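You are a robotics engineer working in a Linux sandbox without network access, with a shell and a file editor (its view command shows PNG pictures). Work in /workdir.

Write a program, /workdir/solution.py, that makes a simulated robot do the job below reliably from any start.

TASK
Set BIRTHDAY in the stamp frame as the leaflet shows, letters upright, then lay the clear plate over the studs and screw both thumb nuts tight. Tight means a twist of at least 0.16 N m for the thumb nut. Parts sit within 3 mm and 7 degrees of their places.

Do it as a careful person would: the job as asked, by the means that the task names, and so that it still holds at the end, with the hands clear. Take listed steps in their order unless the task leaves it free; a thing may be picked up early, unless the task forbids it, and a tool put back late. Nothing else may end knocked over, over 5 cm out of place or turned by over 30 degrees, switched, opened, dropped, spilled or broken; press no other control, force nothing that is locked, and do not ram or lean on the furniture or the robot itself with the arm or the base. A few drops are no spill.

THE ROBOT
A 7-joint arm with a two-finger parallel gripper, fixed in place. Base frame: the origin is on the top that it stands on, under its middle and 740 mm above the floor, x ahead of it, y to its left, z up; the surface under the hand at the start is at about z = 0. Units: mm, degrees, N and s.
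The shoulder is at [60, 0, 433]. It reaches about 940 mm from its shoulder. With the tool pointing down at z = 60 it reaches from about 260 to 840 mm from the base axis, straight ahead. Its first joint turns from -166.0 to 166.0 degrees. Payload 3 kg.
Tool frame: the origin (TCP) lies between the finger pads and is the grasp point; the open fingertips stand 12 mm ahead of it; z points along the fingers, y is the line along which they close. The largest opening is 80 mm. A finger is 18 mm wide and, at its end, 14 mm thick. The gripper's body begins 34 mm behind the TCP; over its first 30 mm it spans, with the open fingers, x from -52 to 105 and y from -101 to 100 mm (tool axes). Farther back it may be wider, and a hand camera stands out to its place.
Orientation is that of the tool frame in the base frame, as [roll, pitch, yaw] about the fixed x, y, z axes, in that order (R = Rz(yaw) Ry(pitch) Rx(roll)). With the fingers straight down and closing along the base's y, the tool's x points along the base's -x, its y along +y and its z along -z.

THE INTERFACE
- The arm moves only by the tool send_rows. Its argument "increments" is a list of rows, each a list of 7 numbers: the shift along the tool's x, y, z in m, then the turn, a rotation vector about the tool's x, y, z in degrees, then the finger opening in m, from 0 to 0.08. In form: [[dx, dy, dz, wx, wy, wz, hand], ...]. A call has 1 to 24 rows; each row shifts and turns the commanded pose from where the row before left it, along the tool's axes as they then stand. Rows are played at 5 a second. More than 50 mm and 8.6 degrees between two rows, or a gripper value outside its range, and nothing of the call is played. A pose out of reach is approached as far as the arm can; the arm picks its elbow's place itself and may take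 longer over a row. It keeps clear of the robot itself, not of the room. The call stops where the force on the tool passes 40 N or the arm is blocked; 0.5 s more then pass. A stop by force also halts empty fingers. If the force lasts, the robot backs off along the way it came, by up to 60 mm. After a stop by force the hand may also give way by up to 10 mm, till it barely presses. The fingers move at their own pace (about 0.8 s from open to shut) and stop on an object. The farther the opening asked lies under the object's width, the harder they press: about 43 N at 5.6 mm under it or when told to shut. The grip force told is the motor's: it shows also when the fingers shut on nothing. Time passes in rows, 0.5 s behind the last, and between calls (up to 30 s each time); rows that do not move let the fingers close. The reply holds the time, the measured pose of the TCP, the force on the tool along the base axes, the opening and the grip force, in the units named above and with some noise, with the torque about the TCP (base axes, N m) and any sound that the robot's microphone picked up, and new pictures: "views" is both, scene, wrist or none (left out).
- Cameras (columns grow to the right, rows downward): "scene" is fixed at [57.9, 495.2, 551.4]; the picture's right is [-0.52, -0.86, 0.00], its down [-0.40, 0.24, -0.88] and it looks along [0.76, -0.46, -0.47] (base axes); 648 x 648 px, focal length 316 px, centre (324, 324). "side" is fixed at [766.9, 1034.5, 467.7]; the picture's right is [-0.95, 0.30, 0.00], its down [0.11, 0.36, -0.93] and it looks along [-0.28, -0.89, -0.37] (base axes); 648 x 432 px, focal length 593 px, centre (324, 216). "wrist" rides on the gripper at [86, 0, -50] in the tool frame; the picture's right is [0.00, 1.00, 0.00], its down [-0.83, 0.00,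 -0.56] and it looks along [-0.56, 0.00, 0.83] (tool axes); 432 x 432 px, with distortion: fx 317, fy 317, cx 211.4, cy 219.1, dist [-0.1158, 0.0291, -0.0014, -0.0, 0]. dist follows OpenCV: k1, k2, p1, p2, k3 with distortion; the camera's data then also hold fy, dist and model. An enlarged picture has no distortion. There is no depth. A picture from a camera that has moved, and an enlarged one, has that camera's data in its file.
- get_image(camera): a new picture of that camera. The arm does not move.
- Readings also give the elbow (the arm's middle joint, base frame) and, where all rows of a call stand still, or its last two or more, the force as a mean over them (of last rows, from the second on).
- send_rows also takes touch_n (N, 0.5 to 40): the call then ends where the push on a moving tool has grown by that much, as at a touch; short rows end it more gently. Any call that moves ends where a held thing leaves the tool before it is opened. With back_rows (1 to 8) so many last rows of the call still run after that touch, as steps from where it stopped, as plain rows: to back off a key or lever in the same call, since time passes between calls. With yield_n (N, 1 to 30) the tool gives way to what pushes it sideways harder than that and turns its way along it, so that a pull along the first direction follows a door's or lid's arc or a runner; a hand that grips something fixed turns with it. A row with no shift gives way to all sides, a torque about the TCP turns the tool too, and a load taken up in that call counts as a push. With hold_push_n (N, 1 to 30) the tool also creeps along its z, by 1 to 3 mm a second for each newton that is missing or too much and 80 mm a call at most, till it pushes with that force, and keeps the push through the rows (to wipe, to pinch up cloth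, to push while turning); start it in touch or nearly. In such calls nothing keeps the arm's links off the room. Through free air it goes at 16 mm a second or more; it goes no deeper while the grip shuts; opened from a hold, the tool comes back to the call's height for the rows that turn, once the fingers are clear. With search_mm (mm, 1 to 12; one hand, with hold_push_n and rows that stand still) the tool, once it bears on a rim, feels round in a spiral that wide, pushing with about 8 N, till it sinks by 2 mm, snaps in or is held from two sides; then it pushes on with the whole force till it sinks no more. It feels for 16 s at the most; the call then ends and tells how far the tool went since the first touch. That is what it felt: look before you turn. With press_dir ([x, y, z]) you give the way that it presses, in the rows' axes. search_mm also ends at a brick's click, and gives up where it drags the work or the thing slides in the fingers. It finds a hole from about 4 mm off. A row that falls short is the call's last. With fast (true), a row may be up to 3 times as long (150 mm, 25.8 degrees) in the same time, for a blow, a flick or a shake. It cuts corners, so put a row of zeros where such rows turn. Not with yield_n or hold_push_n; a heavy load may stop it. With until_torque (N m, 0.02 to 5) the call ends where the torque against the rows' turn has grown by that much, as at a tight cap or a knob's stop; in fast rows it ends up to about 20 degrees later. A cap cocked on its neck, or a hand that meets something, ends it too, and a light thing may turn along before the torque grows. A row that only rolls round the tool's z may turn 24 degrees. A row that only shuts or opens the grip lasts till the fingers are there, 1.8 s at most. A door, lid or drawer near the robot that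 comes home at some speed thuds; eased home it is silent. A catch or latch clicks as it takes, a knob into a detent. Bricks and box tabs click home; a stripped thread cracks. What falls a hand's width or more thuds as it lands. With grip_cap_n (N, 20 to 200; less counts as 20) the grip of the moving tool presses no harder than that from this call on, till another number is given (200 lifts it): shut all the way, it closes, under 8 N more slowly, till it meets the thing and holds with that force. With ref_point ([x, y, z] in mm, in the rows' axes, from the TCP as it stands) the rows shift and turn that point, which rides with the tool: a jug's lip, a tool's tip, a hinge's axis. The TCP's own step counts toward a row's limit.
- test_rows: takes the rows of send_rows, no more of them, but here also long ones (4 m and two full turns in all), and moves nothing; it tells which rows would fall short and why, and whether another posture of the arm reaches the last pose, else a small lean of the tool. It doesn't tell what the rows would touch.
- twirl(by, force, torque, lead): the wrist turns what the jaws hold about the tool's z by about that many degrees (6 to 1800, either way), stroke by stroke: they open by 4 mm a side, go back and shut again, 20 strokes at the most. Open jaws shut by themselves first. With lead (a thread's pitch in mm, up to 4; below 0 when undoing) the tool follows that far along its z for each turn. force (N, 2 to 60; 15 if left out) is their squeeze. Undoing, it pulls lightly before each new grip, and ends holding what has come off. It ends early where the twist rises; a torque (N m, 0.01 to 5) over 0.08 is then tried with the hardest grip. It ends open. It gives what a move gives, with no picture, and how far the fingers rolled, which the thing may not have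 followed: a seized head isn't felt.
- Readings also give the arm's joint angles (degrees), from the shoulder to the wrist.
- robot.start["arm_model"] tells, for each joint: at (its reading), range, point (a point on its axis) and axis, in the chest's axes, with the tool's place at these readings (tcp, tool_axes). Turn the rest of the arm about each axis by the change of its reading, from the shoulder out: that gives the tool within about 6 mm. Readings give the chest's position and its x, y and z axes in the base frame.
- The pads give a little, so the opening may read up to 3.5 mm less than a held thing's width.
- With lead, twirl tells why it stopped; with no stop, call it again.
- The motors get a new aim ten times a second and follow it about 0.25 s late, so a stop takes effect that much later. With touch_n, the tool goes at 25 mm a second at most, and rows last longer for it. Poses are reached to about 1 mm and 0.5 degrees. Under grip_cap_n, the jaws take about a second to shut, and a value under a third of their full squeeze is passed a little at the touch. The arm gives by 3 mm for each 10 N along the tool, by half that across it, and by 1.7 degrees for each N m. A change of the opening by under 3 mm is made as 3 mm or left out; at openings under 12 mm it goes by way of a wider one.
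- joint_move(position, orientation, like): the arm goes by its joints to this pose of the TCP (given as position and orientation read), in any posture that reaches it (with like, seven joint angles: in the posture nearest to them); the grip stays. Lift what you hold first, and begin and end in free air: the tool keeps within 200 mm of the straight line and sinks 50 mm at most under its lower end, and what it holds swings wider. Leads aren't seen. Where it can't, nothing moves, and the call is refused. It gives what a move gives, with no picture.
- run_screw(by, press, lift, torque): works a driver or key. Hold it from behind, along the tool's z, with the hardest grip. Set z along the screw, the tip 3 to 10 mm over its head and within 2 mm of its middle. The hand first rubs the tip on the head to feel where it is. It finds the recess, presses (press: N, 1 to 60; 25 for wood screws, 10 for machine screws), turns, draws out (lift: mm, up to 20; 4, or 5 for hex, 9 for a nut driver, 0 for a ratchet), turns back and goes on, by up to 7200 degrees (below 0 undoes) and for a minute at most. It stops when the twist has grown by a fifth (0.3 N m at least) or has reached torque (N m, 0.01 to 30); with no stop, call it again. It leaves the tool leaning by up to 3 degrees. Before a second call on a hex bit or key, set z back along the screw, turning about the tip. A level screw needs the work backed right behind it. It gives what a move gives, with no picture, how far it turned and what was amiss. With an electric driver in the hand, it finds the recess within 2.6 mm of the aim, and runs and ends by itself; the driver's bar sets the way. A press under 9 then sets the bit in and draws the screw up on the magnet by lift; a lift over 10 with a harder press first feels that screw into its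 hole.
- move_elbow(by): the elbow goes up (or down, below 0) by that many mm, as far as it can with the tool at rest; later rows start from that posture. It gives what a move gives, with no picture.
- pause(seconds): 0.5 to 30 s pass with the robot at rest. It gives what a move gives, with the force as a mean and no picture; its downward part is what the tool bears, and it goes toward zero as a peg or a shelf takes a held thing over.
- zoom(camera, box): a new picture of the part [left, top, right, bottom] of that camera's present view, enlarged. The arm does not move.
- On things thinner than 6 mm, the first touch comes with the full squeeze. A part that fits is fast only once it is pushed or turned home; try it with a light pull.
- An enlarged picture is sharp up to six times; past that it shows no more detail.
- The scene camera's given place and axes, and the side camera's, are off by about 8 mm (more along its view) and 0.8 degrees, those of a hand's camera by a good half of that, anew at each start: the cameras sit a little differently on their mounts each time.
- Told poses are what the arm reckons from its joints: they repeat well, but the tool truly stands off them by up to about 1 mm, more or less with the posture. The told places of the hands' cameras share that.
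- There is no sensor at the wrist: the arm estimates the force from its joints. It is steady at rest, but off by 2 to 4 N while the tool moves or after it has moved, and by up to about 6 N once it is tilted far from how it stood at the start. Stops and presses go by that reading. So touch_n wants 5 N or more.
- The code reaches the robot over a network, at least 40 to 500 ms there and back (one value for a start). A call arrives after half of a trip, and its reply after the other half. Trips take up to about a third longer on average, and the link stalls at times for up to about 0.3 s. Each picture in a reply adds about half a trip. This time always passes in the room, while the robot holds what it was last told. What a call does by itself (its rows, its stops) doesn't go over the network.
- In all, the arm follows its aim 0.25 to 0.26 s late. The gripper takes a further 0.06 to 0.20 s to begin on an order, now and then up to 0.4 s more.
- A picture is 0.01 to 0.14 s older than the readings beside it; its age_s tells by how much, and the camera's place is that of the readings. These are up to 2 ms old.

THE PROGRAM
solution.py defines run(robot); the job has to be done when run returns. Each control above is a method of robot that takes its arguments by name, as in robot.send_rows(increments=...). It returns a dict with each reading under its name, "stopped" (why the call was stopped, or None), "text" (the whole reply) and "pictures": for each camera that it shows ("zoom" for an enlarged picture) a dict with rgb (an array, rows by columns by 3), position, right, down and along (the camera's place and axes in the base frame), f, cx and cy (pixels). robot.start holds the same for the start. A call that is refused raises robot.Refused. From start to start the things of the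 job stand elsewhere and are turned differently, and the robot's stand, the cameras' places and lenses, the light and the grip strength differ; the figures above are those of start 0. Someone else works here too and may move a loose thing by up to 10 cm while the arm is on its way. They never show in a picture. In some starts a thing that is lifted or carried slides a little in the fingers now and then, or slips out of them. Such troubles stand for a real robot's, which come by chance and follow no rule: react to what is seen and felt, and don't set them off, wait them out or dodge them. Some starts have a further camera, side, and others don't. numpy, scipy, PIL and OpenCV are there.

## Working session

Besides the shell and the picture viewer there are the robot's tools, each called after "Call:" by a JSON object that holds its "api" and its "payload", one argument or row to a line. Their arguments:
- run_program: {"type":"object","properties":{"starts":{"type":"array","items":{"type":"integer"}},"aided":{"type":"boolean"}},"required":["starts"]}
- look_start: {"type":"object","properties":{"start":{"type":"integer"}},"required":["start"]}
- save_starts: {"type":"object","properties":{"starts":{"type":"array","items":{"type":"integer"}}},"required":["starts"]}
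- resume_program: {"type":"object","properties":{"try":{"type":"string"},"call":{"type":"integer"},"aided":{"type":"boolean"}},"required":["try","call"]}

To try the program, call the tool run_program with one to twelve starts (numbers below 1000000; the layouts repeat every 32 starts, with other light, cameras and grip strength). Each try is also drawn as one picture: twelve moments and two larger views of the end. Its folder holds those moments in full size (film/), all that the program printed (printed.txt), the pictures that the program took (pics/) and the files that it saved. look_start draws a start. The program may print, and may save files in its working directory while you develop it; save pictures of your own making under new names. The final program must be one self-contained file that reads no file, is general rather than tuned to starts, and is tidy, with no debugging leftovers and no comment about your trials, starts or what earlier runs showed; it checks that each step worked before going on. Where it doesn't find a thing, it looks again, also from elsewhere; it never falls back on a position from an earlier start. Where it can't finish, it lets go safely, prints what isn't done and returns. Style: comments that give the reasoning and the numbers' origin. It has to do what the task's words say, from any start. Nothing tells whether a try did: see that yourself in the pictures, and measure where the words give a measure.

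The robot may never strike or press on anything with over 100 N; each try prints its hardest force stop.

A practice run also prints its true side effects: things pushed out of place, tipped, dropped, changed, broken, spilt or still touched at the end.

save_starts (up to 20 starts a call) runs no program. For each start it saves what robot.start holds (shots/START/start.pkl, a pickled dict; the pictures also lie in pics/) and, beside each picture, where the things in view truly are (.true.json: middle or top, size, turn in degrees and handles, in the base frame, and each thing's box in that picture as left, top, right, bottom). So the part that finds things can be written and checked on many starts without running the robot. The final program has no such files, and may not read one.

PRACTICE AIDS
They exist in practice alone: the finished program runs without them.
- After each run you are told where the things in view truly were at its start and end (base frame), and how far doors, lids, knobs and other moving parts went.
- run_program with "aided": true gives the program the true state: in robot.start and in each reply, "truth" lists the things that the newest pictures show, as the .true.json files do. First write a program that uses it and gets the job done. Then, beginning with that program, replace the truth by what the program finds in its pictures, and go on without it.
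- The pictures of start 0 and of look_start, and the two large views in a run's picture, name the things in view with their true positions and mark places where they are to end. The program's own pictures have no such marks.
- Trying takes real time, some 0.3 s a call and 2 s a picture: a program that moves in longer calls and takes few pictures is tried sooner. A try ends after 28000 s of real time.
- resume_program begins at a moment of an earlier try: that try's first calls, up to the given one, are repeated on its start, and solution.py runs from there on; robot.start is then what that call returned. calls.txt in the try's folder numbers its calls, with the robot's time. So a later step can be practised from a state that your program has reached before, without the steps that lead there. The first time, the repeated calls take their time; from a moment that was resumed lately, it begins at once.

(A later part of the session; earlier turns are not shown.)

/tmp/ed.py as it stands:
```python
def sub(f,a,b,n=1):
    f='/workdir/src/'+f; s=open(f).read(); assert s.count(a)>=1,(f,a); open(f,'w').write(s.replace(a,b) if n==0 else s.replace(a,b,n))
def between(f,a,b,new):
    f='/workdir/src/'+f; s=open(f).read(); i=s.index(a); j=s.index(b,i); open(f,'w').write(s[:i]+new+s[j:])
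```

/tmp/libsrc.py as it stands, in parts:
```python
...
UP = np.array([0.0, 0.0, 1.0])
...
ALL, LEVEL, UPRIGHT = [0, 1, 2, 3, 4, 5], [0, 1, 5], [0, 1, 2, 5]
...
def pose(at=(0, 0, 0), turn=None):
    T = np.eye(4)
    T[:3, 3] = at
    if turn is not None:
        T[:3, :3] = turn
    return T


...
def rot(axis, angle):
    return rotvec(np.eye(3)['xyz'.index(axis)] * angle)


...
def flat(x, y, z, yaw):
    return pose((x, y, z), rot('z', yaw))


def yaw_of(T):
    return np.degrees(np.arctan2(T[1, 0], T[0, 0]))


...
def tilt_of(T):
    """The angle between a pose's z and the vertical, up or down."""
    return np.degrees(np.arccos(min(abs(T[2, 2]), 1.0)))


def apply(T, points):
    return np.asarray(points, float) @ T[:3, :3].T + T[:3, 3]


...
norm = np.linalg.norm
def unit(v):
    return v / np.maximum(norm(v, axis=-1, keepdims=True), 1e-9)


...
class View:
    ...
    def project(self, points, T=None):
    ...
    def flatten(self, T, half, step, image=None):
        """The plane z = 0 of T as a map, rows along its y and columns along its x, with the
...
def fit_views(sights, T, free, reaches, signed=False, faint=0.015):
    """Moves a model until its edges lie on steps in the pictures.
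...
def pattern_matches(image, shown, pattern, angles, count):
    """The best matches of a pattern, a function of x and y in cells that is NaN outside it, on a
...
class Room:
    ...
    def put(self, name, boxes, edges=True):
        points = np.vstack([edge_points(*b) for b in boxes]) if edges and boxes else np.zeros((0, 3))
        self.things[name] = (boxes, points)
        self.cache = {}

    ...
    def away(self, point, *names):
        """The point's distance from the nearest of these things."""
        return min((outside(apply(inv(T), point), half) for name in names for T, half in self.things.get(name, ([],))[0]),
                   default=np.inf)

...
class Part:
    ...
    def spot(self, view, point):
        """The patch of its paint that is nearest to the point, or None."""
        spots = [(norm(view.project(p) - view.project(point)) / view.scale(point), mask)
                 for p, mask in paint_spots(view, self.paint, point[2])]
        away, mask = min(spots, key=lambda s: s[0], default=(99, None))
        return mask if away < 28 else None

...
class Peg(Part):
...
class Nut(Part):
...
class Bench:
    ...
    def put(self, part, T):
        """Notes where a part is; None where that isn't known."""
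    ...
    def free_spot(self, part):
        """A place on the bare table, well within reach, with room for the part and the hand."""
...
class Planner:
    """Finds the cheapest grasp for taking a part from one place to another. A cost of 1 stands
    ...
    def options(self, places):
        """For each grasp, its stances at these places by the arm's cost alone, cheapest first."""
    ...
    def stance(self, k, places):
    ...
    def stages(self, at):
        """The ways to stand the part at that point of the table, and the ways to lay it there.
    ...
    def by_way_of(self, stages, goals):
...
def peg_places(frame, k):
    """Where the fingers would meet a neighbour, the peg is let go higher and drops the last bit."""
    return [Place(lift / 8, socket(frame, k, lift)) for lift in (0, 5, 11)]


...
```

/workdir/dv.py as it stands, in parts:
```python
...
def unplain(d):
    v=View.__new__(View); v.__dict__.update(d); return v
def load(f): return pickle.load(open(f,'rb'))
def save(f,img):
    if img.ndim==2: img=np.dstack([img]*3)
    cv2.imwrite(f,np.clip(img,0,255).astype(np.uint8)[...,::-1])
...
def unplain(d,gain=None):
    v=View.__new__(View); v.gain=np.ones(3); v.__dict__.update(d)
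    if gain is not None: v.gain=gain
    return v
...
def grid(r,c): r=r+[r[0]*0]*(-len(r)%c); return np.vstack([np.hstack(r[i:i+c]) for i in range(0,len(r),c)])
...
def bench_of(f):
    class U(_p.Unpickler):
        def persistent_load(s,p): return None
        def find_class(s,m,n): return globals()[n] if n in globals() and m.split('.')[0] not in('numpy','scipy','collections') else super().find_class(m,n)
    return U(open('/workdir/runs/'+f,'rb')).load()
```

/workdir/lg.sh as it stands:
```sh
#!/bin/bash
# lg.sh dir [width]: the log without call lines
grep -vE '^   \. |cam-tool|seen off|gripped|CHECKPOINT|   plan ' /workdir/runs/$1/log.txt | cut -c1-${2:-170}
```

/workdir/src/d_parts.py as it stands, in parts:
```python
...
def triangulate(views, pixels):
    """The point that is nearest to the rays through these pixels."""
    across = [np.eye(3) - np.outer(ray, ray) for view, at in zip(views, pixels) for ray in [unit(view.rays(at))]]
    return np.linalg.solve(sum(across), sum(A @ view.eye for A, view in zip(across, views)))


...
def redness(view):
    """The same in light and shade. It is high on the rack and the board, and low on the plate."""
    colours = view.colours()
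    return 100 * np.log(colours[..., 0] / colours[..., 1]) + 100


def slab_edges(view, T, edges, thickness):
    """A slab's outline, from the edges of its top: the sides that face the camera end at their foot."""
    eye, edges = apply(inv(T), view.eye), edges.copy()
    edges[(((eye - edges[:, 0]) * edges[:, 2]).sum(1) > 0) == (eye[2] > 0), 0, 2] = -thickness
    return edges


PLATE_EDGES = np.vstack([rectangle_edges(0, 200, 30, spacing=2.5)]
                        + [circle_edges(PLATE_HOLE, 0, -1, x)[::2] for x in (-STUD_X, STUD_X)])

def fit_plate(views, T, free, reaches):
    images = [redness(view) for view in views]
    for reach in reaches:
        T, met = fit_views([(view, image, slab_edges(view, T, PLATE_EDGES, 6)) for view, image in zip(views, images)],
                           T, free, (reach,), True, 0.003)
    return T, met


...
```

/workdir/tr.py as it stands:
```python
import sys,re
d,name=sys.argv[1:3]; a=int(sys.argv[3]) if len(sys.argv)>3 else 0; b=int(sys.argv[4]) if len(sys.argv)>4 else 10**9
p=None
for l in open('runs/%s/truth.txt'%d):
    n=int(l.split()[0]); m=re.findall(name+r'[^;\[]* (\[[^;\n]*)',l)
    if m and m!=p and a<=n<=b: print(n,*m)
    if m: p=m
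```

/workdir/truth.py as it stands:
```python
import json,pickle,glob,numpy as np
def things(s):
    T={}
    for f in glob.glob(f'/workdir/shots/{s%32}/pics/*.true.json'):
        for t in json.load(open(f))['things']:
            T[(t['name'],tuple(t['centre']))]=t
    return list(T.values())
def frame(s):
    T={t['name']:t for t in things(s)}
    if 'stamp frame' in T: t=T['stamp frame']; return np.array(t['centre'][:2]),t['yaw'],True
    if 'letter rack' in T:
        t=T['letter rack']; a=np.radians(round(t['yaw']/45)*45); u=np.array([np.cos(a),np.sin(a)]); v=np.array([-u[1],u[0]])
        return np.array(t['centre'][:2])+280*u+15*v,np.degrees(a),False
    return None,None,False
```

View /workdir/pics/h1.png

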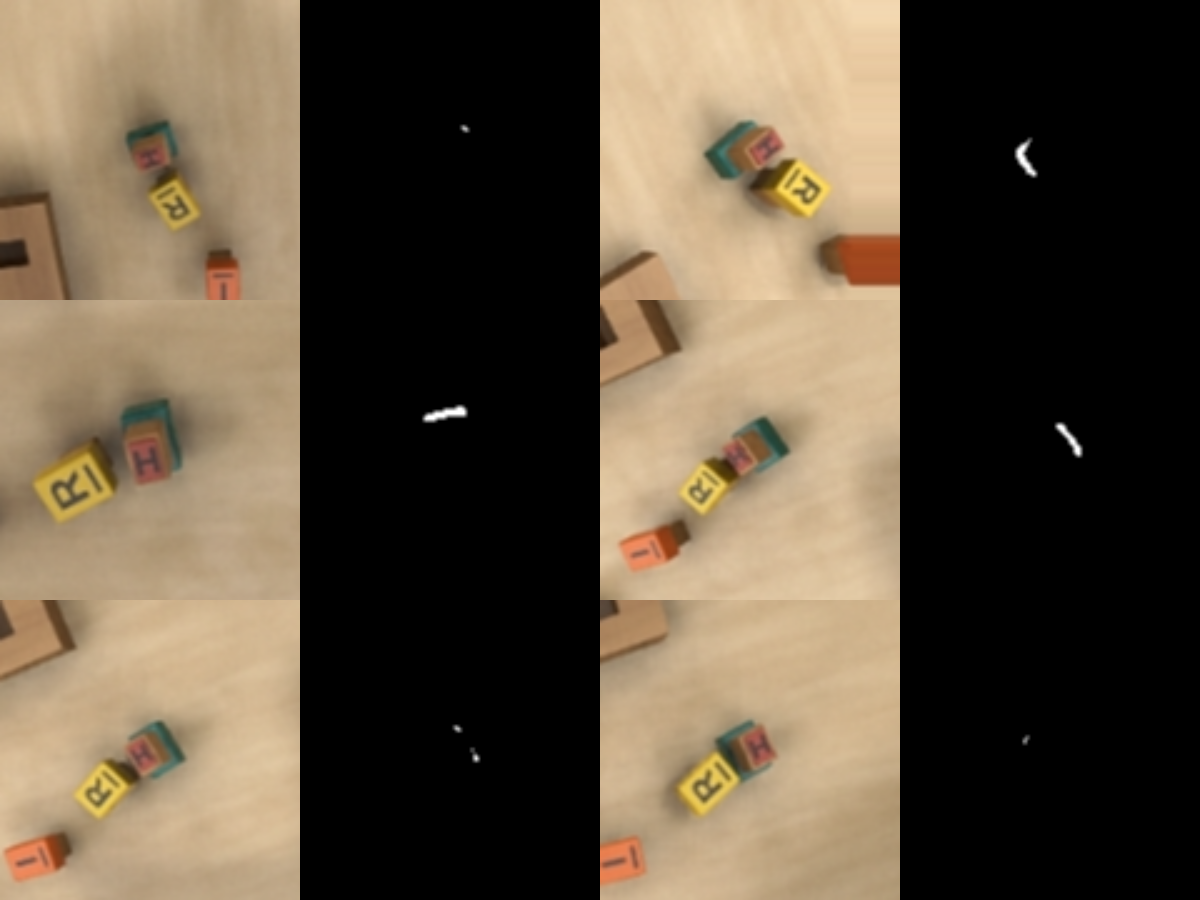

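```bash
cd /workdir && for s in 12 1 26 11; do echo == $s; grep -B3 "passed 40\|force on the tool\|blocked" runs/036_start$s/log.txt | cut -c1-215 | head -8;  grep "passed 40\|force on the tool\|blocked" runs/036_start$s/log.txt | cut -c1-110 | tail -n +2 | head -5; done; echo; grep -B8 -A6 "no clear way" runs/036_start25/log.txt | cut -c1-170 | head -30
```

```text
== 12
   . 153 send_ 1  t257.0 p[120.1, -401.7, 35.1] o[-179.8, -0.2, 149.8] F[-2.1, 0.9, 1.3] Mz-0.02 g23.8/24.5 q[-88, 38, -1, 142, -44, -1, -14]  
   . 154 send_ 14  t260.5 p[414.4, -220.0, 65.8] o[180.0, 0.0, 150.2] F[-0.3, -0.4, 2.7] Mz0.03 g23.8/24.8 q[-41, 33, 3, 144, -32, 3, 23]  
   . 155 send_ 5  t262.2 p[414.5, -221.0, 28.5] o[180.0, 0.0, 150.2] F[-1.0, 0.5, 1.4] Mz0.03 g23.8/24.9 q[-37, 40, -1, 141, -33, -1, 24]  
   . 156 send_ 8 {'touch_n': 6} t264.7 p[414.6, -220.7, 20.4] o[180.0, 0.0, 150.2] F[-0.5, 0.1, 4.1] Mz0.13 g23.8/24.9 q[-36, 41, -1, 140, -33, -2, 24] stopped in row 8: the force on the tool changed by as much as w
--
   . 185 zoom
   held peg T across -0.43 y -0.16 ray 0.44 pivot 1.4 met 0.97 
   . 186 send_ 5  t318.4 p[417.0, -233.6, 24.8] o[179.9, 4.2, -121.4] F[0.1, 1.6, 3.0] Mz0.1 g21.4/24.7 q[-66, 45, 18, 133, -68, 10, -42]  
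   . 187 send_ 8 {'touch_n': 6} t320.8 p[417.2, -233.1, 17.0] o[179.9, 4.2, -121.4] F[-0.3, 0.6, 3.4] Mz-0.04 
   . 219 send_ 8 {'touch_n': 6} t377.6 p[423.1, -226.1, 33.2] o[179.9, 29.6, -121.5] F[-0.4, 2.4, 2.6] Mz0.02 
   . 241 send_ 8 {'touch_n': 6} t413.1 p[425.3, -221.5, 34.3] o[179.8, -0.2, -31.1] F[-1.6, 1.8, 2.4] Mz-0.01 
   . 1196 send_ 15 {'touch_n': 6} t2036.3 p[52.3, -450.2, 19.5] o[179.8, 15.1, -138.7] F[-1.9, -0.1, 3.7] Mz0.
   . 1215 send_ 16 {'touch_n': 6} t2078.7 p[32.8, -436.7, 17.3] o[-180.0, -0.1, 44.9] F[-0.2, 1.3, 4.2] Mz-0.0
== 1
   . 550 zoom
   held peg A across 0.14 y -0.23 ray -1.38 pivot 2.1 met 0.96 
   . 551 send_ 5  t1153.7 p[304.8, 438.5, 43.3] o[179.9, -0.3, 60.9] F[1.0, -0.8, 0.9] Mz-0.07 g21.2/22.6 q[23, 48, 28, 123, -64, 23, -135]  
   . 552 send_ 7 {'touch_n': 6} t1156.3 p[304.7, 438.3, 35.8] o[179.9, -0.3, 60.9] F[0.9, -0.5, 0.0] Mz-0.07 g21.2/22.1 q[24, 50, 28, 123, -65, 23, -134] stopped in row 7: the force on the tool changed by as much as
--
   . 1743 zoom
   held plate across 0.34 y -0.07 ray 0.67 pivot 0.4 met 0.80 
   . 1744 send_ 5  t3355.7 p[317.8, 353.2, 21.1] o[179.9, -0.3, -126.1] F[0.8, 1.1, -0.4] Mz-0.02 g29.2/21.9 q[56, 41, 0, 138, 15, 0, -12]  
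   . 1745 send_ 8 {'touch_n': 6} t3358.2 p[317.5, 353.0, 13.9] o[179.9, -0.4, -126.1] F[1.3, 1.2, 0.4] Mz-0.05
   . 1764 send_ 16 {'touch_n': 6} t3404.2 p[348.5, 394.6, 18.0] o[180.0, -0.1, -36.6] F[0.5, 1.8, 0.2] Mz-0.05
   . 1783 send_ 13 {'touch_n': 6} t3450.9 p[339.8, 387.6, 17.8] o[-179.9, 0.0, -36.6] F[0.7, 0.5, -0.2] Mz-0.1
   . 1802 send_ 13 {'touch_n': 6} t3498.0 p[336.4, 379.2, 18.0] o[180.0, 0.0, -36.1] F[0.3, 1.4, 0.1] Mz-0.1 g
   . 1821 send_ 14 {'touch_n': 6} t3545.7 p[327.2, 370.5, 17.9] o[179.9, 0.1, -36.1] F[0.3, 1.5, -0.2] Mz-0.11
== 26
   . 93 send_ 23  t165.9 p[195.2, 607.8, 83.1] o[179.2, 12.4, -66.1] F[1.2, 2.0, -1.4] Mz0.06 g15.2/22.7 q[52, 48, 21, 111, -24, 14, -24]  
   . 94 send_ 22  t171.3 p[-24.9, 464.8, 80.0] o[179.9, -40.0, -150.1] F[-0.3, 0.8, -1.3] Mz0.09 g15.2/23.2 q[58, 45, 30, 123, 16, 41, 40]  
   . 95 send_ 5  t173.2 p[-25.5, 465.4, 43.5] o[179.9, -40.0, -150.1] F[0.3, 1.1, 0.9] Mz0.05 g15.2/23.0 q[59, 50, 28, 120, 15, 38, 39]  
   . 96 send_ 8 {'touch_n': 6} t175.8 p[-25.0, 465.2, 34.9] o[179.9, -40.0, -150.1] F[-0.2, 0.0, 1.1] Mz-0.02 g15.2/23.0 q[60, 52, 28, 119, 15, 38, 39] stopped in row 8: the force on the tool changed by as much as w
--
DRAG plate [278.08 426.69  18.51] [-20.28  31.82   0.  ] 9
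   . 2843 send_ 17  t5981.9 p[256.4, 433.4, 137.6] o[-179.8, -0.1, -95.3] F[-1.9, -1.4, -3.2] Mz-0.12 g0.0/21.8 q[43, 25, 18, 139, -25, 18, 0]  
   . 2844 send_ 17  t5986.2 p[278.1, 426.3, 43.3] o[179.9, 0.1, 0.5] F[-1.3, 0.6, -3.1] Mz-0.19 g0.0/21.6 q[32, 44, 21, 128, -59, 17, -74]  
   . 2845 send_ 15 {'touch_n': 6} t5989.4 p[277.5, 426.9, 19.0] o[179.9, 0.1, 0.5] F[-3.7, -1.2, -1.7] Mz-0.07
   . 2874 send_ 12 {'touch_n': 6} t6067.1 p[259.8, 500.2, 19.0] o[179.9, -0.2, 0.5] F[-4.4, 0.9, -2.6] Mz-0.17
   . 2893 send_ 11 {'touch_n': 6} t6115.9 p[256.4, 447.5, 18.9] o[-179.7, 0.2, 0.4] F[-2.9, -1.7, -2.6] Mz-0.1
   . 2912 send_ 12 {'touch_n': 6} t6165.5 p[256.4, 459.6, 19.0] o[179.9, -0.1, 0.2] F[-2.0, -1.3, -2.5] Mz-0.1
   . 2932 send_ 12 {'touch_n': 6} t6216.7 p[256.6, 471.7, 19.1] o[-179.8, -0.1, 0.6] F[-3.4, -1.5, -2.7] Mz-0.
== 11
   . 218 zoom
   held peg T across 1.53 y -0.15 ray 0.93 pivot 3.9 met 0.97 SLID
   . 219 send_ 4  t337.3 p[485.0, -190.3, 32.7] o[-179.9, 4.8, -112.2] F[0.1, 0.2, 1.3] Mz0.21 g15.4/24.9 q[-38, 42, 9, 134, -17, 4, -82]  
   . 220 send_ 8 {'touch_n': 6} t339.7 p[485.2, -190.2, 25.3] o[-179.9, 4.8, -112.2] F[0.0, -0.1, 1.2] Mz-0.02 g15.4/24.3 q[-38, 43, 8, 133, -17, 4, -82] stopped in row 8: the force on the tool changed by as much as
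--
   . 274 zoom
   held peg T across -0.14 y -0.29 ray -1.94 pivot 2.1 met 0.89 
   . 275 send_ 5  t428.6 p[488.9, -177.6, 42.6] o[179.9, -0.2, 157.6] F[1.0, -0.6, 0.6] Mz-0.13 g21.4/22.4 q[-11, 39, -5, 134, 30, 6, -23]  
   . 276 send_ 7 {'touch_n': 6} t430.9 p[489.5, -177.5, 35.0] o[179.9, -0.2, 157.6] F[-0.1, -0.6, 1.7] Mz-0.02
   . 313 send_ 7 {'touch_n': 6} t486.7 p[616.6, -227.7, 14.5] o[-180.0, 0.2, 157.9] F[-0.3, -1.6, 2.2] Mz-0.13
   . 360 send_ 8 {'touch_n': 6} t564.2 p[240.4, 339.1, 15.3] o[175.6, 5.0, -118.0] F[-0.2, -2.2, 1.2] Mz-0.09 
   . 379 send_ 15 {'touch_n': 6} t601.6 p[256.6, 372.3, 18.3] o[-180.0, 0.3, -28.0] F[-0.1, -1.1, 0.9] Mz-0.06
   . 398 send_ 14 {'touch_n': 6} t641.5 p[257.8, 378.5, 18.2] o[180.0, -0.2, -25.3] F[0.0, -1.7, 0.4] Mz-0.18 

   . 166 pause 0 {'seconds': 0.5} t303.7 p[-13.1, 477.0, 74.7] o[180.0, -0.1, -135.0] F[1.1, 0.5, 1.3] Mz-0.02 g28.7/0.0 q[95, 34, 1, 135, -5, 10, 57]  
   . 167 zoom
   seen off [0. 0. 0.] [0. 0. 0.]
   . 168 send_ 5  t306.1 p[-13.3, 477.3, 41.5] o[180.0, -0.1, -135.0] F[1.7, -1.1, 1.1] Mz0.01 g28.7/0.0 q[96, 40, 1, 132, -5, 6, 58]  
   . 169 send_ 7 {'touch_n': 8} t308.4 p[-12.8, 477.2, 19.8] o[180.0, -0.1, -135.0] F[-0.6, 0.0, 3.3] Mz0.06 g28.7/0.1 q[96, 44, 0, 130, -5, 5, 58]  
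   . 170 send_ 1 {'grip_cap_n': 25.0} t310.1 p[-12.8, 477.3, 19.9] o[180.0, 0.0, -135.0] F[-0.6, -0.1, 3.2] Mz0.06 g15.4/25.4 q[96, 44, 0, 130, -5, 5, 58]  
   gripped peg D off [0.25 0.12 0.19] [0. 0. 0.] gap 15.4
   . 171 send_ 2  t311.4 p[-12.9, 477.2, 34.7] o[180.0, -0.1, -135.0] F[0.2, 1.8, 1.6] Mz-0.11 g15.4/25.2 q[96, 41, 1, 132, -5, 6, 58]  
TROUBLE there is no clear way for the hand
   . 172 send_ 5  t313.4 p[-13.3, 476.8, 100.3] o[180.0, -0.1, -135.0] F[-0.2, 2.0, 0.0] Mz-0.06 g15.4/25.3 q[95, 30, 2, 137, -5, 12, 57]  
   . 173 send_ 19  t318.6 p[-22.6, 461.4, 83.2] o[-179.8, -0.2, -9.0] F[0.8, 0.8, 0.7] Mz-0.06 g15.4/25.1 q[72, 35, 19, 135, -48, 15, -35]  
   . 174 send_ 19  t321.2 p[-27.2, 453.5, 73.8] o[179.5, -0.2, 57.3] F[-0.6, 0.0, 0.2] Mz-0.05 g0.0/29.2 q[62, 40, 29, 133, -63, 21, -90] stopped in row 10: the held thin
TROUBLE the arm was stopped: stopped in row 10: the held thing left the tool; the commanded pose is now the measured one
   . 175 send_ 1  t322.7 p[-27.1, 453.5, 73.8] o[179.6, -0.3, 57.2] F[-0.4, -0.2, -0.2] Mz-0.06 g6.1/0.0 q[62, 40, 29, 133, -63, 21, -90]  
   . 176 send_ 2  t323.9 p[-27.1, 452.9, 100.1] o[179.6, -0.3, 57.2] F[0.5, -0.8, 1.6] Mz-0.08 g6.1/0.0 q[58, 36, 33, 136, -59, 22, -93]  
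```

```bash
cd /workdir && cat runs/036_start*/log.txt | grep -o "stopped in row [0-9]*: .*" | sed 's/row [0-9]*//; s/[0-9.]\+/N/g' | cut -c1-100 | sort | uniq -c; for s in 12 1 26 11; do grep -n "stopped in row" runs/036_start$s/log.txt | grep -v "changed by as much\|left the tool\|out of reach" | head -3 | cut -c1-260; done
```

```text
    421 stopped in : the force on the tool changed by as much as was asked; the commanded pose now lies on t
     14 stopped in : the force on the tool passed its limit at N N (the readings are from after the stop); t
      2 stopped in : the held thing left the tool; the commanded pose is now the measured one
      3 stopped in : the held thing left the tool; the commanded pose is now the measured one 
1652:   . 1457 send_ 3 {'hold_push_n': 6} t2553.8 p[-47.6, -346.1, 17.7] o[-179.9, 0.1, 48.2] F[-0.4, 1.3, 5.2] Mz-0.02 g0.0/0.0 q[-101, 43, -16, 141, -71, -12, 89] stopped in row 3: the force on the tool passed its limit at 40 N (the readings are from after t
1754:   . 1545 send_ 3 {'hold_push_n': 6} t2719.8 p[-46.6, -338.5, 17.6] o[-179.9, -0.2, 48.4] F[-0.3, 1.4, 2.0] Mz-0.03 g0.0/0.0 q[-107, 40, 1, 151, 4, -12, 20] stopped in row 3: the force on the tool passed its limit at 40 N (the readings are from after the 
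2165:   . 1903 send_ 3 {'hold_push_n': 6} t3402.0 p[-45.5, -339.2, 17.9] o[-179.9, 0.2, 49.3] F[-1.0, -0.4, 1.9] Mz0.04 g0.0/0.0 q[-97, 44, -20, 143, -66, -15, 84] stopped in row 2: the force on the tool passed its limit at 40 N (the readings are from after th
2235:   . 1983 send_ 3 {'hold_push_n': 6} t3944.0 p[391.1, -2.5, 18.1] o[179.9, -0.1, -45.1] F[0.5, 0.4, -0.4] Mz-0.27 g0.0/0.0 q[12, 44, -20, 150, -50, -18, -88] stopped in row 3: the force on the tool passed its limit at 40 N (the readings are from after the
2284:   . 2025 send_ 3 {'hold_push_n': 6} t4055.8 p[403.0, 10.1, 18.1] o[180.0, -0.3, -45.3] F[0.3, 0.8, 0.2] Mz-0.21 g0.0/0.0 q[7, 41, -10, 151, -28, -15, -107] stopped in row 3: the force on the tool passed its limit at 40 N (the readings are from after the 
2309:   . 2046 send_ 3 {'hold_push_n': 6} t4108.2 p[396.7, 5.4, 18.2] o[179.9, 0.1, -45.4] F[0.9, 1.7, -1.6] Mz-0.13 g0.0/0.0 q[14, 45, -22, 147, -59, -18, -78] stopped in row 2: the force on the tool passed its limit at 40 N (the readings are from after the s
3322:   . 3112 send_ 3 {'hold_push_n': 6} t6672.7 p[259.0, 471.8, 19.2] o[-179.9, 0.1, 1.5] F[-3.0, -1.1, -3.4] Mz-0.15 g10.3/0.2 q[41, 49, 18, 121, -52, 17, -76] stopped in row 3: the force on the tool passed its limit at 40 N (the readings are from after the
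2220:   . 1891 send_ 3 {'hold_push_n': 6} t3740.2 p[702.2, 176.4, 17.9] o[179.9, 0.0, -88.1] F[-0.7, -1.8, -0.6] Mz-0.05 g0.0/0.5 q[-5, 64, 23, 87, -37, 35, -55] stopped in row 2: the force on the tool passed its limit at 40 N (the readings are from after the 
```

```bash
cd /workdir && ./lg.sh 036_start1 175 | awk '/FORCED DROP peg A/{f=1} /RECOVERED/{if(f) exit} f' | grep "found\|MOVE" | sed 's/width \([0-9.]\{4\}\)[0-9]*/w\1/' | head -14; for s in 28 4 12; do echo == $s; ./lg.sh 036_start$s 130 | awk '/FORCED DROP first/{f=1} /RECOVERED first/{if(f) exit} f' | grep -v "^leads\|fits peg" | awk '{k=substr($0,1,14); if(k!=p||k!~/fits/) print; p=k}' | head -9; python tr.py 036_start$s "thumb nut" | tail -n +2| head -0; done
```

```text
found peg A [530.53 140.35   7.53] 33 84
MOVE peg A stage cost 3.0 width 22  tool in part [-13.79   0.    -3.57] lean 4 4 start 0.9 end 0.1 place 0.0 cpu 27
found peg A [281.46 415.63   9.3 ] 139 84
MOVE peg A stage cost 0.9 w27.1 ROUGH tool in part [-7.15  3.49 -5.14] lean 0 0 start 0.0 end 0.0 place 0.0 cpu 35
found peg A [281.06 415.63   8.86] 134 83
MOVE peg A stage cost 0.9 w26.6 ROUGH tool in part [-7.24  3.26 -4.99] lean 0 0 start 0.0 end 0.0 place 0.0 cpu 44
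found peg A [280.97 415.57   9.36] 136 83
MOVE peg A stage cost 0.9 w27.0 ROUGH tool in part [-7.01  3.72 -5.01] lean 0 0 start 0.0 end 0.0 place 0.0 cpu 52
found peg A [280.33 416.26  10.66] 155 83
MOVE peg A stage cost 0.9 w25.8 ROUGH tool in part [ 4.54  6.52 -5.09] lean 0 0 start 0.0 end 0.0 place 0.0 cpu 59
found peg A [283.5  414.89   9.8 ] 150 86
MOVE peg A stage cost 3.7 width 16  tool in part [0.   8.77 1.29] lean 51 35 start 1.6 end 0.9 place 0.0 cpu 62
found peg A [282.58 413.34   8.61] 166 83
MOVE peg A stage cost 1.1 w33.7 ROUGH tool in part [ 6.68  5.15 -6.26] lean 0 0 start 0.0 end 0.0 place 0.0 cpu 71
== 28
FORCED DROP first nut [509.2 202.5  84.1]
   fits first nut [(0.97, 0), (0.98, 0), (0.97, 0), (0.97, 0), (0.96, 0), (0.97, 0), (0.96, 0), (0.65, 167)]
TROUBLE the first nut is not to be seen
   fits first nut [(0.97, 0), (0.97, 0), (0.68, 176), (0.97, 0), (0.7, 174), (0.66, 176), (0.96, 0), (0.96, 0)]
found first nut [556.26 237.98  29.47] 54 56
MOVE first nut stage cost 2.0 width 23  tool in part [7.37 0.   0.16] lean 1 39 start 0.0 end 1.5 place 0.5 cpu 45
   held first nut across -6.21 y -0.26 ray 5.94 pivot -14.1 met 0.75 SLID
found first nut [ 433.41 -232.96    6.  ] 0 0
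MOVE first nut final cost 0.0 width 23  tool in part [0. 0. 1.] lean 0 0 start 0.0 end 0.0 place 0.0 cpu 49
== 4
FORCED DROP first nut [187.4 436.7  83.2]
   fits first nut [(0.55, 148), (0.58, 167), (0.55, 152), (0.68, 11), (0.53, 169), (0.6, 155), (0.72, 2), (0.77, 3)]
TROUBLE the first nut is not to be seen
   fits first nut [(0.52, 149), (0.54, 149), (0.66, 2), (0.53, 158), (0.63, 0), (0.66, 2), (0.53, 159), (0.54, 156)]
TROUBLE the first nut is not to be seen
   fits first nut [(0.6, 1), (0.59, 168), (0.56, 148), (0.55, 160), (0.57, 149), (0.65, 3), (0.68, 9), (0.52, 154)]
found first nut [237.89 451.75  30.51] 172 9
MOVE first nut stage cost 0.2 width 23  tool in part [0. 0. 1.] lean 8 0 start 0.2 end 0.0 place 0.0 cpu 49
   held first nut across -0.52 y -0.05 ray -1.16 pivot 7.6 met 0.99 SLID
== 12
FORCED DROP first nut [  59.1 -539.5   82.9]
   fits first nut [(0.7, 1), (0.71, 2), (0.7, 1), (0.71, 2), (0.8, 179), (0.81, 180), (0.81, 180), (0.81, 180)]
found first nut [  73.71 -444.15    8.12] 26 179
MOVE first nut stage cost 2.0 width 24.105641832996888 ROUGH tool in part [ -0.24   1.88 -15.84] lean 10 10 start 0.3 end 0.3 plac
   fits first nut [(0.53, 10), (0.56, 12), (0.63, 1)]
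TROUBLE the first nut is not to be seen
   fits first nut []
TROUBLE the first nut is not to be seen
   fits first nut [(0.63, 2)]
```

```bash
cd /workdir && ./lg.sh 036_start12 150 | awk '/FORCED DROP first/{f=1} /RECOVERED first/{if(f) exit} f' | grep -v "^leads\|fits peg" | awk '{k=substr($0,1,14); if(k!=p||k!~/fits/) print; p=k}' | tail -n +4 | cut -c1-130 | head -24; ls runs/036_start12/fallen*.pkl | sed 's/.*fallen//; s/.pkl//' | sort -n | tr '\n' ' '; python tr.py 036_start12 "thumb nut" 250 1200 | head -14
```

```text
MOVE first nut stage cost 2.0 width 24.105641832996888 ROUGH tool in part [ -0.24   1.88 -15.84] lean 10 10 start 0.3 end 0.3 plac
   fits first nut [(0.53, 10), (0.56, 12), (0.63, 1)]
TROUBLE the first nut is not to be seen
   fits first nut []
TROUBLE the first nut is not to be seen
   fits first nut [(0.63, 2)]
TROUBLE the first nut is not to be seen
   fits first nut []
TROUBLE the first nut is not to be seen
   fits first nut [(0.65, 1)]
found first nut [ 537.82 -333.57    7.63] 45 180
MOVE first nut stage cost 4.5 width 23  tool in part [  5.07   0.   -15.88] lean 24 49 start 1.2 end 1.7 place 0.5 cpu 115
   held first nut across -0.62 y 0.13 ray 0.27 pivot 0.1 met 0.89 
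   fits first nut [(0.94, 91), (0.65, 36), (0.92, 91), (0.6, 152), (0.89, 90), (0.66, 34), (0.66, 151), (0.93, 91)]
found first nut [ 541.67 -332.91   11.27] -125 91
MOVE first nut stage cost 4.2 width 23  tool in part [10.39  0.    1.  ] lean 31 45 start 0.8 end 1.9 place 0.5 cpu 122
   held first nut across -0.17 y 0.03 ray -0.25 pivot 1.6 met 1.00 
found first nut [ 538.16 -336.84    6.  ] 0 0
MOVE first nut final cost 1.8 width 23  tool in part [3.8  0.   3.16] lean 25 25 start 0.6 end 0.6 place 0.0 cpu 125
TROUBLE the first nut is not where it was
found first nut [ 538.03 -336.82    6.  ] 0 0
MOVE first nut final cost 1.8 width 23  tool in part [3.8  0.   3.16] lean 25 25 start 0.6 end 0.6 place 0.0 cpu 129
146 172 205 275 294 330 365 406 444 462 499 534 575 613 631 668 703 744 782 798 835 867 912 948 964 999 1032 1072 1105 255 [-44.0, -399.0, 16.0] -4.0 0 [20.0, -407.0, 22.0] -146.0 0
256 [-44.0, -399.0, 16.0] -4.0 0 [51.0, -417.0, 73.0] -48.0 0
257 [-44.0, -399.0, 16.0] -4.0 0 [53.0, -446.0, 72.0] -48.0 0
258 [-44.0, -399.0, 16.0] -4.0 0 [73.0, -444.0, 7.0] -22.0 180
338 [-44.0, -399.0, 16.0] -4.0 0 [73.0, -443.0, 7.0] -17.0 180
339 [-44.0, -399.0, 16.0] -4.0 0 [72.0, -444.0, 22.0] -17.0 180
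340 [-44.0, -399.0, 16.0] -4.0 0 [537.0, -334.0, 51.0] -17.0 180
341 [-44.0, -399.0, 16.0] -4.0 0 [537.0, -335.0, 14.0] -17.0 180
342 [-44.0, -399.0, 16.0] -4.0 0 [538.0, -335.0, 7.0] -17.0 180
343 [-44.0, -399.0, 16.0] -4.0 0 [537.0, -335.0, 7.0] -17.0 180
1082 [-44.0, -399.0, 16.0] -4.0 0 [538.0, -335.0, 7.0] -16.0 180
1083 [-44.0, -399.0, 16.0] -4.0 0 [537.0, -335.0, 22.0] -16.0 180
1084 [-44.0, -399.0, 16.0] -4.0 0 [539.0, -337.0, 60.0] 76.0 134
1085 [-44.0, -399.0, 16.0] -4.0 0 [537.0, -337.0, 58.0] 149.0 105
```

```bash
cd /workdir && cat > /tmp/p1.py <<'E'
from dv import *
b=bench_of('036_start1/ck87.pkl'); peg=b.pegs[6]
fs=sorted(glob.glob('runs/036_start1/fallen*.pkl'),key=lambda f:int(f.split('fallen')[1][:-4]))
for f in fs[1:4]:
    name,views,point,fits=load(f); b.put(peg,fits[0][0]); at=b.free_spot(peg)
    P=Planner(b.room,peg); up,ly=P.stages(at); goals=peg_places(b.home,2)
    c,first=P.by_way_of(up,goals)
    print(f,peg.last,at,len(up),len(ly),c,first and (first.start.cost,first.end.cost),[(n,round(b.room.away(at,n))) for n in b.room.things if b.room.away(at,n)<150])
    print('   axis',peg.T[:3,2],'x',peg.T[:3,0],'any start',sum(P.stance(k,P.here) is not None for k in P.options(P.here)[0]))
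E
PYTHONPATH=/workdir:$PYTHONPATH python /tmp/p1.py
```

```text
runs/036_start1/fallen145.pkl [281.46 415.63   9.3 ] [282.07 415.56   0.  ] 12 16 inf None [('table', 0), ('peg B', 130), ('peg A', 2)]
   axis [0.47 0.88 0.11] x [-0.34  0.29 -0.89] any start 0
runs/036_start1/fallen173.pkl [281.06 415.63   8.86] [282.07 415.56   0.  ] 12 16 inf None [('table', 0), ('peg B', 130), ('peg A', 2)]
   axis [0.5  0.86 0.13] x [-0.3   0.31 -0.9 ] any start 2
runs/036_start1/fallen201.pkl [280.97 415.57   9.36] [282.07 415.56   0.  ] 12 16 inf None [('table', 0), ('peg B', 130), ('peg A', 2)]
   axis [0.5  0.86 0.12] x [-0.35  0.33 -0.88] any start 0
```

```bash
cd /workdir && cat > /tmp/f1.py <<'E'
from dv import *
ims=[]
for f,part in (('036_start1/fallen145',Peg('A')),('036_start1/fallen201',Peg('A')),('036_start12/fallen365',Nut('n','nut')),('036_start12/fallen406',Nut('n','nut'))):
    name,views,point,fits=load('runs/'+f+'.pkl'); views=[unplain(v) for v in views]; T,s=fits[0]; print(f,name,s,point,None if T is None else T[:3,3])
    for v in views:
        im=v.rgb.copy(); m=part.spot(v,point)
        if m is not None: cv2.drawContours(im,cv2.findContours(m,cv2.RETR_LIST,cv2.CHAIN_APPROX_NONE)[0],-1,(255,0,0),1)
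        if T is not None:
            for p in v.project(apply(T,part.all_edges(v,T)[:,0])): cv2.circle(im,tuple(int(x) for x in p),1,(0,255,0),-1)
        ims.append(cv2.resize(im,(360,360)))
save('pics/f1.png',grid(ims,3))
E
PYTHONPATH=/workdir:$PYTHONPATH python /tmp/f1.py
```

```text
036_start1/fallen145 peg A 0.7325062774326875 [286.31 428.45  20.  ] [290.66 432.69  11.39]
036_start1/fallen201 peg A 0.733767028694482 [286.13 428.2   20.  ] [290.77 432.25  11.78]
036_start12/fallen365 first nut 0 [  74.79 -437.75   20.  ] None
036_start12/fallen406 first nut 0.6297105995828052 [ 543.23 -337.79   20.  ] [ 537.96 -333.69   10.26]
```

View /workdir/pics/f1.png

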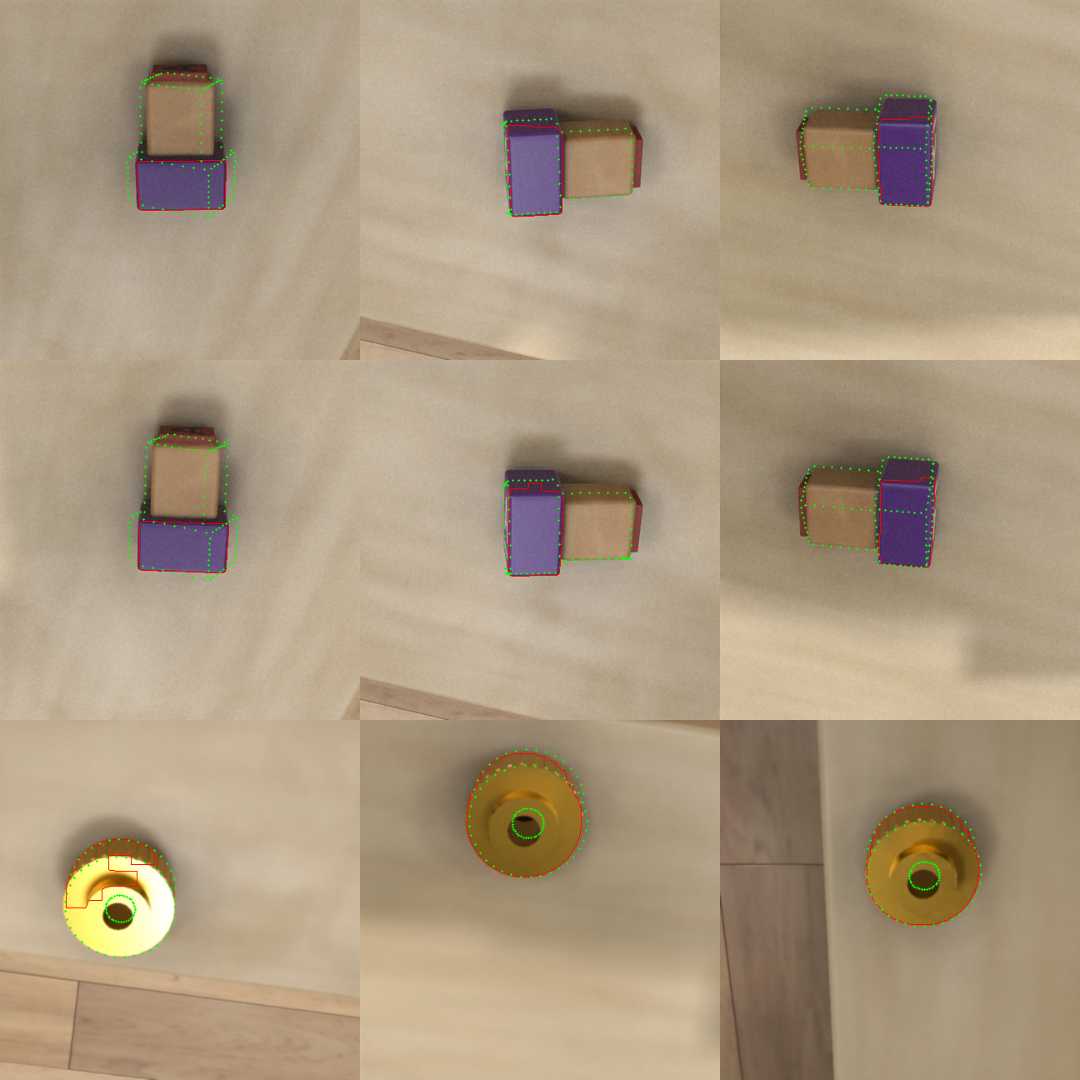

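```bash
cd /workdir && cp -r src src_bak_036
cat > /tmp/e1.py <<'E'
from ed import *
between('d_parts.py','def fit_plate(','zzzz','') if False else None
s=open('/workdir/src/d_parts.py').read()
s=s[:s.index('def fit_plate(')]+'''def fit_plate(views, guesses, free, reaches):
    """The best fit of the plate's outline from these first guesses, and the share of it that is met."""
    images = [redness(view) for view in views]

    def fit(T):
        for reach in reaches:
            T, met = fit_views([(view, image, slab_edges(view, T, PLATE_EDGES, 6)) for view, image in zip(views, images)],
                               T, free, (reach,), True, 0.003)
        return T, met

    return max(map(fit, guesses), key=lambda answer: answer[1])


def lengthwise(T, most, step):
    """Guesses along the plate's length, which only its ends and holes tell."""
    return [T @ pose((x, 0, 0)) for x in sorted(range(-most, most + 1, step), key=abs)]


def match_plate(view, near, slack, least):
    """The rough pose of the plate, lying level within `slack` mm of the point `near`, or None."""
    step, rim = 2.0, 10.0
    image, shown = view.flatten(pose(near - 3 * UP), (slack + 115, slack + 115), step, -redness(view) / 100)
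    if not shown.any():
        return None

    def paint(x, y):
        out = np.maximum(abs(x) * step - 100, abs(y) * step - 15)
        return np.where(out < rim, 1.0 * (out < 0), np.nan)

    score, column, row, angle = pattern_matches(image, shown, (paint, int(115 / step)), range(0, 180, 3), 1)[0]
    return pose(near) @ flat((column - len(image) // 2) * step, (row - len(image) // 2) * step, 0, angle) if score > least else None


def locate_plate(views, near, tops):
    """The plate's pose from views from several sides, or None. `tops` are the heights at which it
    can lie level."""
    matches = {view: T for view in views for T in [match_plate(view, near, 60, 0.3)] if T is not None}
    guesses = list(matches.values())
    if len(matches) > 1:
        first = guesses[0][:3, 0]
        a, b = (triangulate(matches, [view.project(apply(T, (x * np.sign(T[:3, 0] @ first), 0, 0))) for view, T in matches.items()])
                for x in (-100, 100))
        along, across = unit(b - a), unit(np.cross(UP, b - a))
        guesses.append(pose((a + b) / 2, np.column_stack([along, across, np.cross(along, across)])))
    if not guesses:
        return None
    # Its outline tells its place to 1 mm and its slope to half a degree, but its roll about its
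    # length only to 10 degrees. So it counts as level wherever its height allows that.
    unrolled = [0, 1, 2, 4, 5]
    T, _ = fit_plate(views, guesses, unrolled, (12.0, 8.0, 4.0, 2.0))
    T, met = fit_plate(views, lengthwise(T, 48, 8), unrolled, (5.0, 2.5, 1.5))
    top = min(tops, key=lambda z: abs(z - T[2, 3]))
    dbg('   plate', T[:3, 3], 'yaw %.1f slope %.1f met %.2f' % (yaw_of(T), tilt_of(T), met), len(matches))
    if abs(T[2, 3] - top) < 2.5 and abs(T[2, 0]) < 0.02:
        T, met = fit_plate(views, [flat(*T[:2, 3], top, yaw_of(T))], LEVEL, (2.5, 1.5))
    else:
        rolled = [T @ pose(-3 * UP, rot('x', roll)) @ pose(3 * UP) for roll in (0, -20, 20, -50, 50, 90)]
        T, met = fit_plate(views, rolled, ALL, (6.0, 3.0, 1.5))
    return T if met > 0.4 else None
'''
open('/workdir/src/d_parts.py','w').write(s)
E
PYTHONPATH=/tmp:$PYTHONPATH python /tmp/e1.py; cat > /tmp/pl4.py <<'E'
from dv import *
import multiprocessing as mp, dv, time
out=[]
def dbg(*a): out.append(a)
dv.dbg=dbg
def one(r):
    f,t,_,_=r; views,rough,_=load(f); views=[unplain(v) for v in views]; out.clear(); t0=time.time()
    return f,t,locate_plate(views,rough[:3,3],[6,24,15,47]),(out[-1] if out else None),time.time()-t0
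if __name__=='__main__':
    R=mp.Pool(2).map(one,load('/tmp/pl1.pkl')); n=0
    for f,t,L,o,dt in R:
        level=min(t[2],180-t[2])<1
        if L is not None and level and tilt_of(L)<.01 and norm(apply(L,(0,0,-3))-t[0])<2.2: n+=1; continue
        print(f[14:-4],'z',t[0][2],'tilt',t[2],'none' if L is None else 'err %s slope %.1f roll %.1f'%(apply(L,(0,0,-3))-t[0],np.degrees(np.arcsin(L[2,0])),np.degrees(np.arcsin(L[2,1]))),o and (round(o[1][2],1),o[2:]))
    print(n,'good; time',np.mean([r[4] for r in R]),'met',np.sort([float(r[3][2].split()[-1]) for r in R if r[3]])[:12],'dz',np.sort([r[3][1][2]-r[1][0][2]-3 for r in R if r[3] and r[1][2] in(0,180)])[[0,1,2,-4,-3,-2,-1]])
E
PYTHONPATH=/workdir:$PYTHONPATH timeout 570 python /tmp/pl4.py
```

```text
1/plate1871 z 8.0 tilt 21.0 err [0.07 1.69 4.  ] slope 0.0 roll 0.0 (np.float64(14.6), ('yaw 44.8 slope 0.1 met 0.69', 3))
1/plate1895 z 7.0 tilt 18.0 err [0.3  0.74 1.16] slope 0.1 roll -20.4 (np.float64(9.8), ('yaw 45.2 slope 0.9 met 0.60', 3))
16/plate1100 z 29.0 tilt 5.0 err [0.08 0.17 0.81] slope -4.4 roll -1.9 (np.float64(32.7), ('yaw 43.8 slope 4.4 met 0.79', 3))
16/plate1459 z 6.0 tilt 168.0 err [1.   0.47 1.24] slope -0.3 roll 13.2 (np.float64(10.0), ('yaw 45.6 slope 0.3 met 0.60', 3))
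21/plate281 z 6.0 tilt 8.0 err [-0.78  1.41  1.25] slope -1.0 roll 6.1 (np.float64(10.9), ('yaw 36.2 slope 0.9 met 0.58', 3))
21/plate459 z 3.0 tilt 0.0 none (np.float64(7.0), ('yaw 42.5 slope 0.2 met 0.47', 3))
30/plate349 z 22.0 tilt 11.0 err [ 0.23 -0.76  0.91] slope -10.9 roll 3.5 (np.float64(26.0), ('yaw 89.4 slope 10.9 met 0.71', 3))
30/plate491 z 6.0 tilt 13.0 err [-0.62 -0.1   1.47] slope -0.7 roll 13.0 (np.float64(9.8), ('yaw 89.3 slope 0.7 met 0.54', 3))
4/plate603 z 3.0 tilt 0.0 none (np.float64(5.8), ('yaw 3.2 slope 0.0 met 0.38', 3))
4/plate633 z 21.0 tilt 0.0 none (np.float64(22.5), ('yaw 44.6 slope 0.0 met 0.50', 3))
4/plate663 z 3.0 tilt 0.0 none (np.float64(5.6), ('yaw 2.3 slope 0.0 met 0.37', 3))
4/plate690 z 15.0 tilt 90.0 err [-2.77  1.11  5.37] slope -2.6 roll 50.5 (np.float64(17.9), ('yaw 45.6 slope 2.6 met 0.38', 3))
58 good; time 2.259399216515677 met [0.37 0.38 0.38 0.46 0.47 0.47 0.47 0.49 0.49 0.49 0.49 0.49] dz [-2.22 -1.49 -0.96  1.2   1.26  1.36  1.41]
```

```bash
cd /workdir && cat > /tmp/e2.py <<'E'
from ed import *
between('d_parts.py',"    if abs(T[2, 3] - top) < 2.5 and","zzzz","") if False else None
s=open('/workdir/src/d_parts.py').read()
s=s[:s.index("    if abs(T[2, 3] - top) < 2.5 and")]+'''    if abs(T[2, 3] - top) < 2.5 and abs(T[2, 0]) < 0.02:
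        T, _ = fit_plate(views, [flat(*T[:2, 3], top, yaw_of(T))], LEVEL, (2.5, 1.5))
    else:
        rolled = [T @ pose(-3 * UP, rot('x', roll)) @ pose(3 * UP) for roll in (0, -20, 20, -50, 50, 90)]
        T, _ = fit_plate(views, rolled, ALL, (6.0, 3.0, 1.5))
    # From this far the views disagree by a millimetre, so each one judges the fit by itself.
    met = np.mean([fit_plate([view], [T], [0, 1, 2, 5], (2.5, 1.2))[1] for view in views])
    dbg('   plate', T[:3, 3], 'yaw %.1f tilt %.1f met %.2f' % (yaw_of(T), tilt_of(T), met), len(matches))
    return T if met > 0.45 else None
'''
s=s.replace("""    dbg('   plate', T[:3, 3], 'yaw %.1f slope %.1f met %.2f' % (yaw_of(T), tilt_of(T), met), len(matches))\n""","").replace("T, met = fit_plate(views, lengthwise(T, 48, 8)","T, _ = fit_plate(views, lengthwise(T, 48, 8)")
open('/workdir/src/d_parts.py','w').write(s)
E
PYTHONPATH=/tmp:$PYTHONPATH python /tmp/e2.py; sed -i 's/\[6,24,15,47\]/[6,24,47]/' /tmp/pl4.py; PYTHONPATH=/workdir:$PYTHONPATH timeout 570 python /tmp/pl4.py; cat > /tmp/pl5.py <<'E'
from dv import *
ims=[]
for f,t,_,_ in load('/tmp/pl1.pkl'):
    if f[14:-4] in('4/plate603','4/plate690','4/plate633'):
        for v in load(f)[0]:
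            v=unplain(v); im=v.rgb.copy(); cv2.circle(im,tuple(int(x) for x in v.project(t[0])),3,(255,0,0),-1); ims.append(cv2.resize(im,(400,400)))
save('pics/pl5.png',grid(ims,3))
E
PYTHONPATH=/workdir:$PYTHONPATH python /tmp/pl5.py
```

```text
1/plate1871 z 8.0 tilt 21.0 err [1.06 1.09 0.2 ] slope 0.1 roll -23.1 (np.float64(11.0), ('yaw 44.8 tilt 23.1 met 0.92', 3))
1/plate1895 z 7.0 tilt 18.0 err [0.3  0.74 1.16] slope 0.1 roll -20.4 (np.float64(11.0), ('yaw 45.1 tilt 20.5 met 0.93', 3))
16/plate1100 z 29.0 tilt 5.0 err [0.08 0.17 0.81] slope -4.4 roll -1.9 (np.float64(32.8), ('yaw 43.8 tilt 4.8 met 0.85', 3))
16/plate1459 z 6.0 tilt 168.0 err [1.   0.47 1.24] slope -0.3 roll 13.2 (np.float64(10.2), ('yaw 45.5 tilt 13.2 met 0.73', 3))
21/plate281 z 6.0 tilt 8.0 err [-0.78  1.41  1.25] slope -1.0 roll 6.1 (np.float64(10.2), ('yaw 36.2 tilt 6.2 met 0.68', 3))
30/plate349 z 22.0 tilt 11.0 err [ 0.23 -0.76  0.91] slope -10.9 roll 3.5 (np.float64(25.9), ('yaw 89.4 tilt 11.5 met 0.85', 3))
30/plate491 z 6.0 tilt 13.0 err [-0.62 -0.1   1.47] slope -0.7 roll 13.0 (np.float64(10.4), ('yaw 89.2 tilt 13.0 met 0.80', 3))
4/plate690 z 15.0 tilt 90.0 err [-2.77  1.11  5.37] slope -2.6 roll 50.5 (np.float64(22.3), ('yaw 45.6 tilt 50.6 met 0.57', 3))
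62 good; time 2.2065429312842233 met [0.57 0.65 0.65 0.66 0.66 0.66 0.66 0.67 0.67 0.67 0.68 0.68] dz [0. 0. 0. 0. 0. 0. 0.]
```

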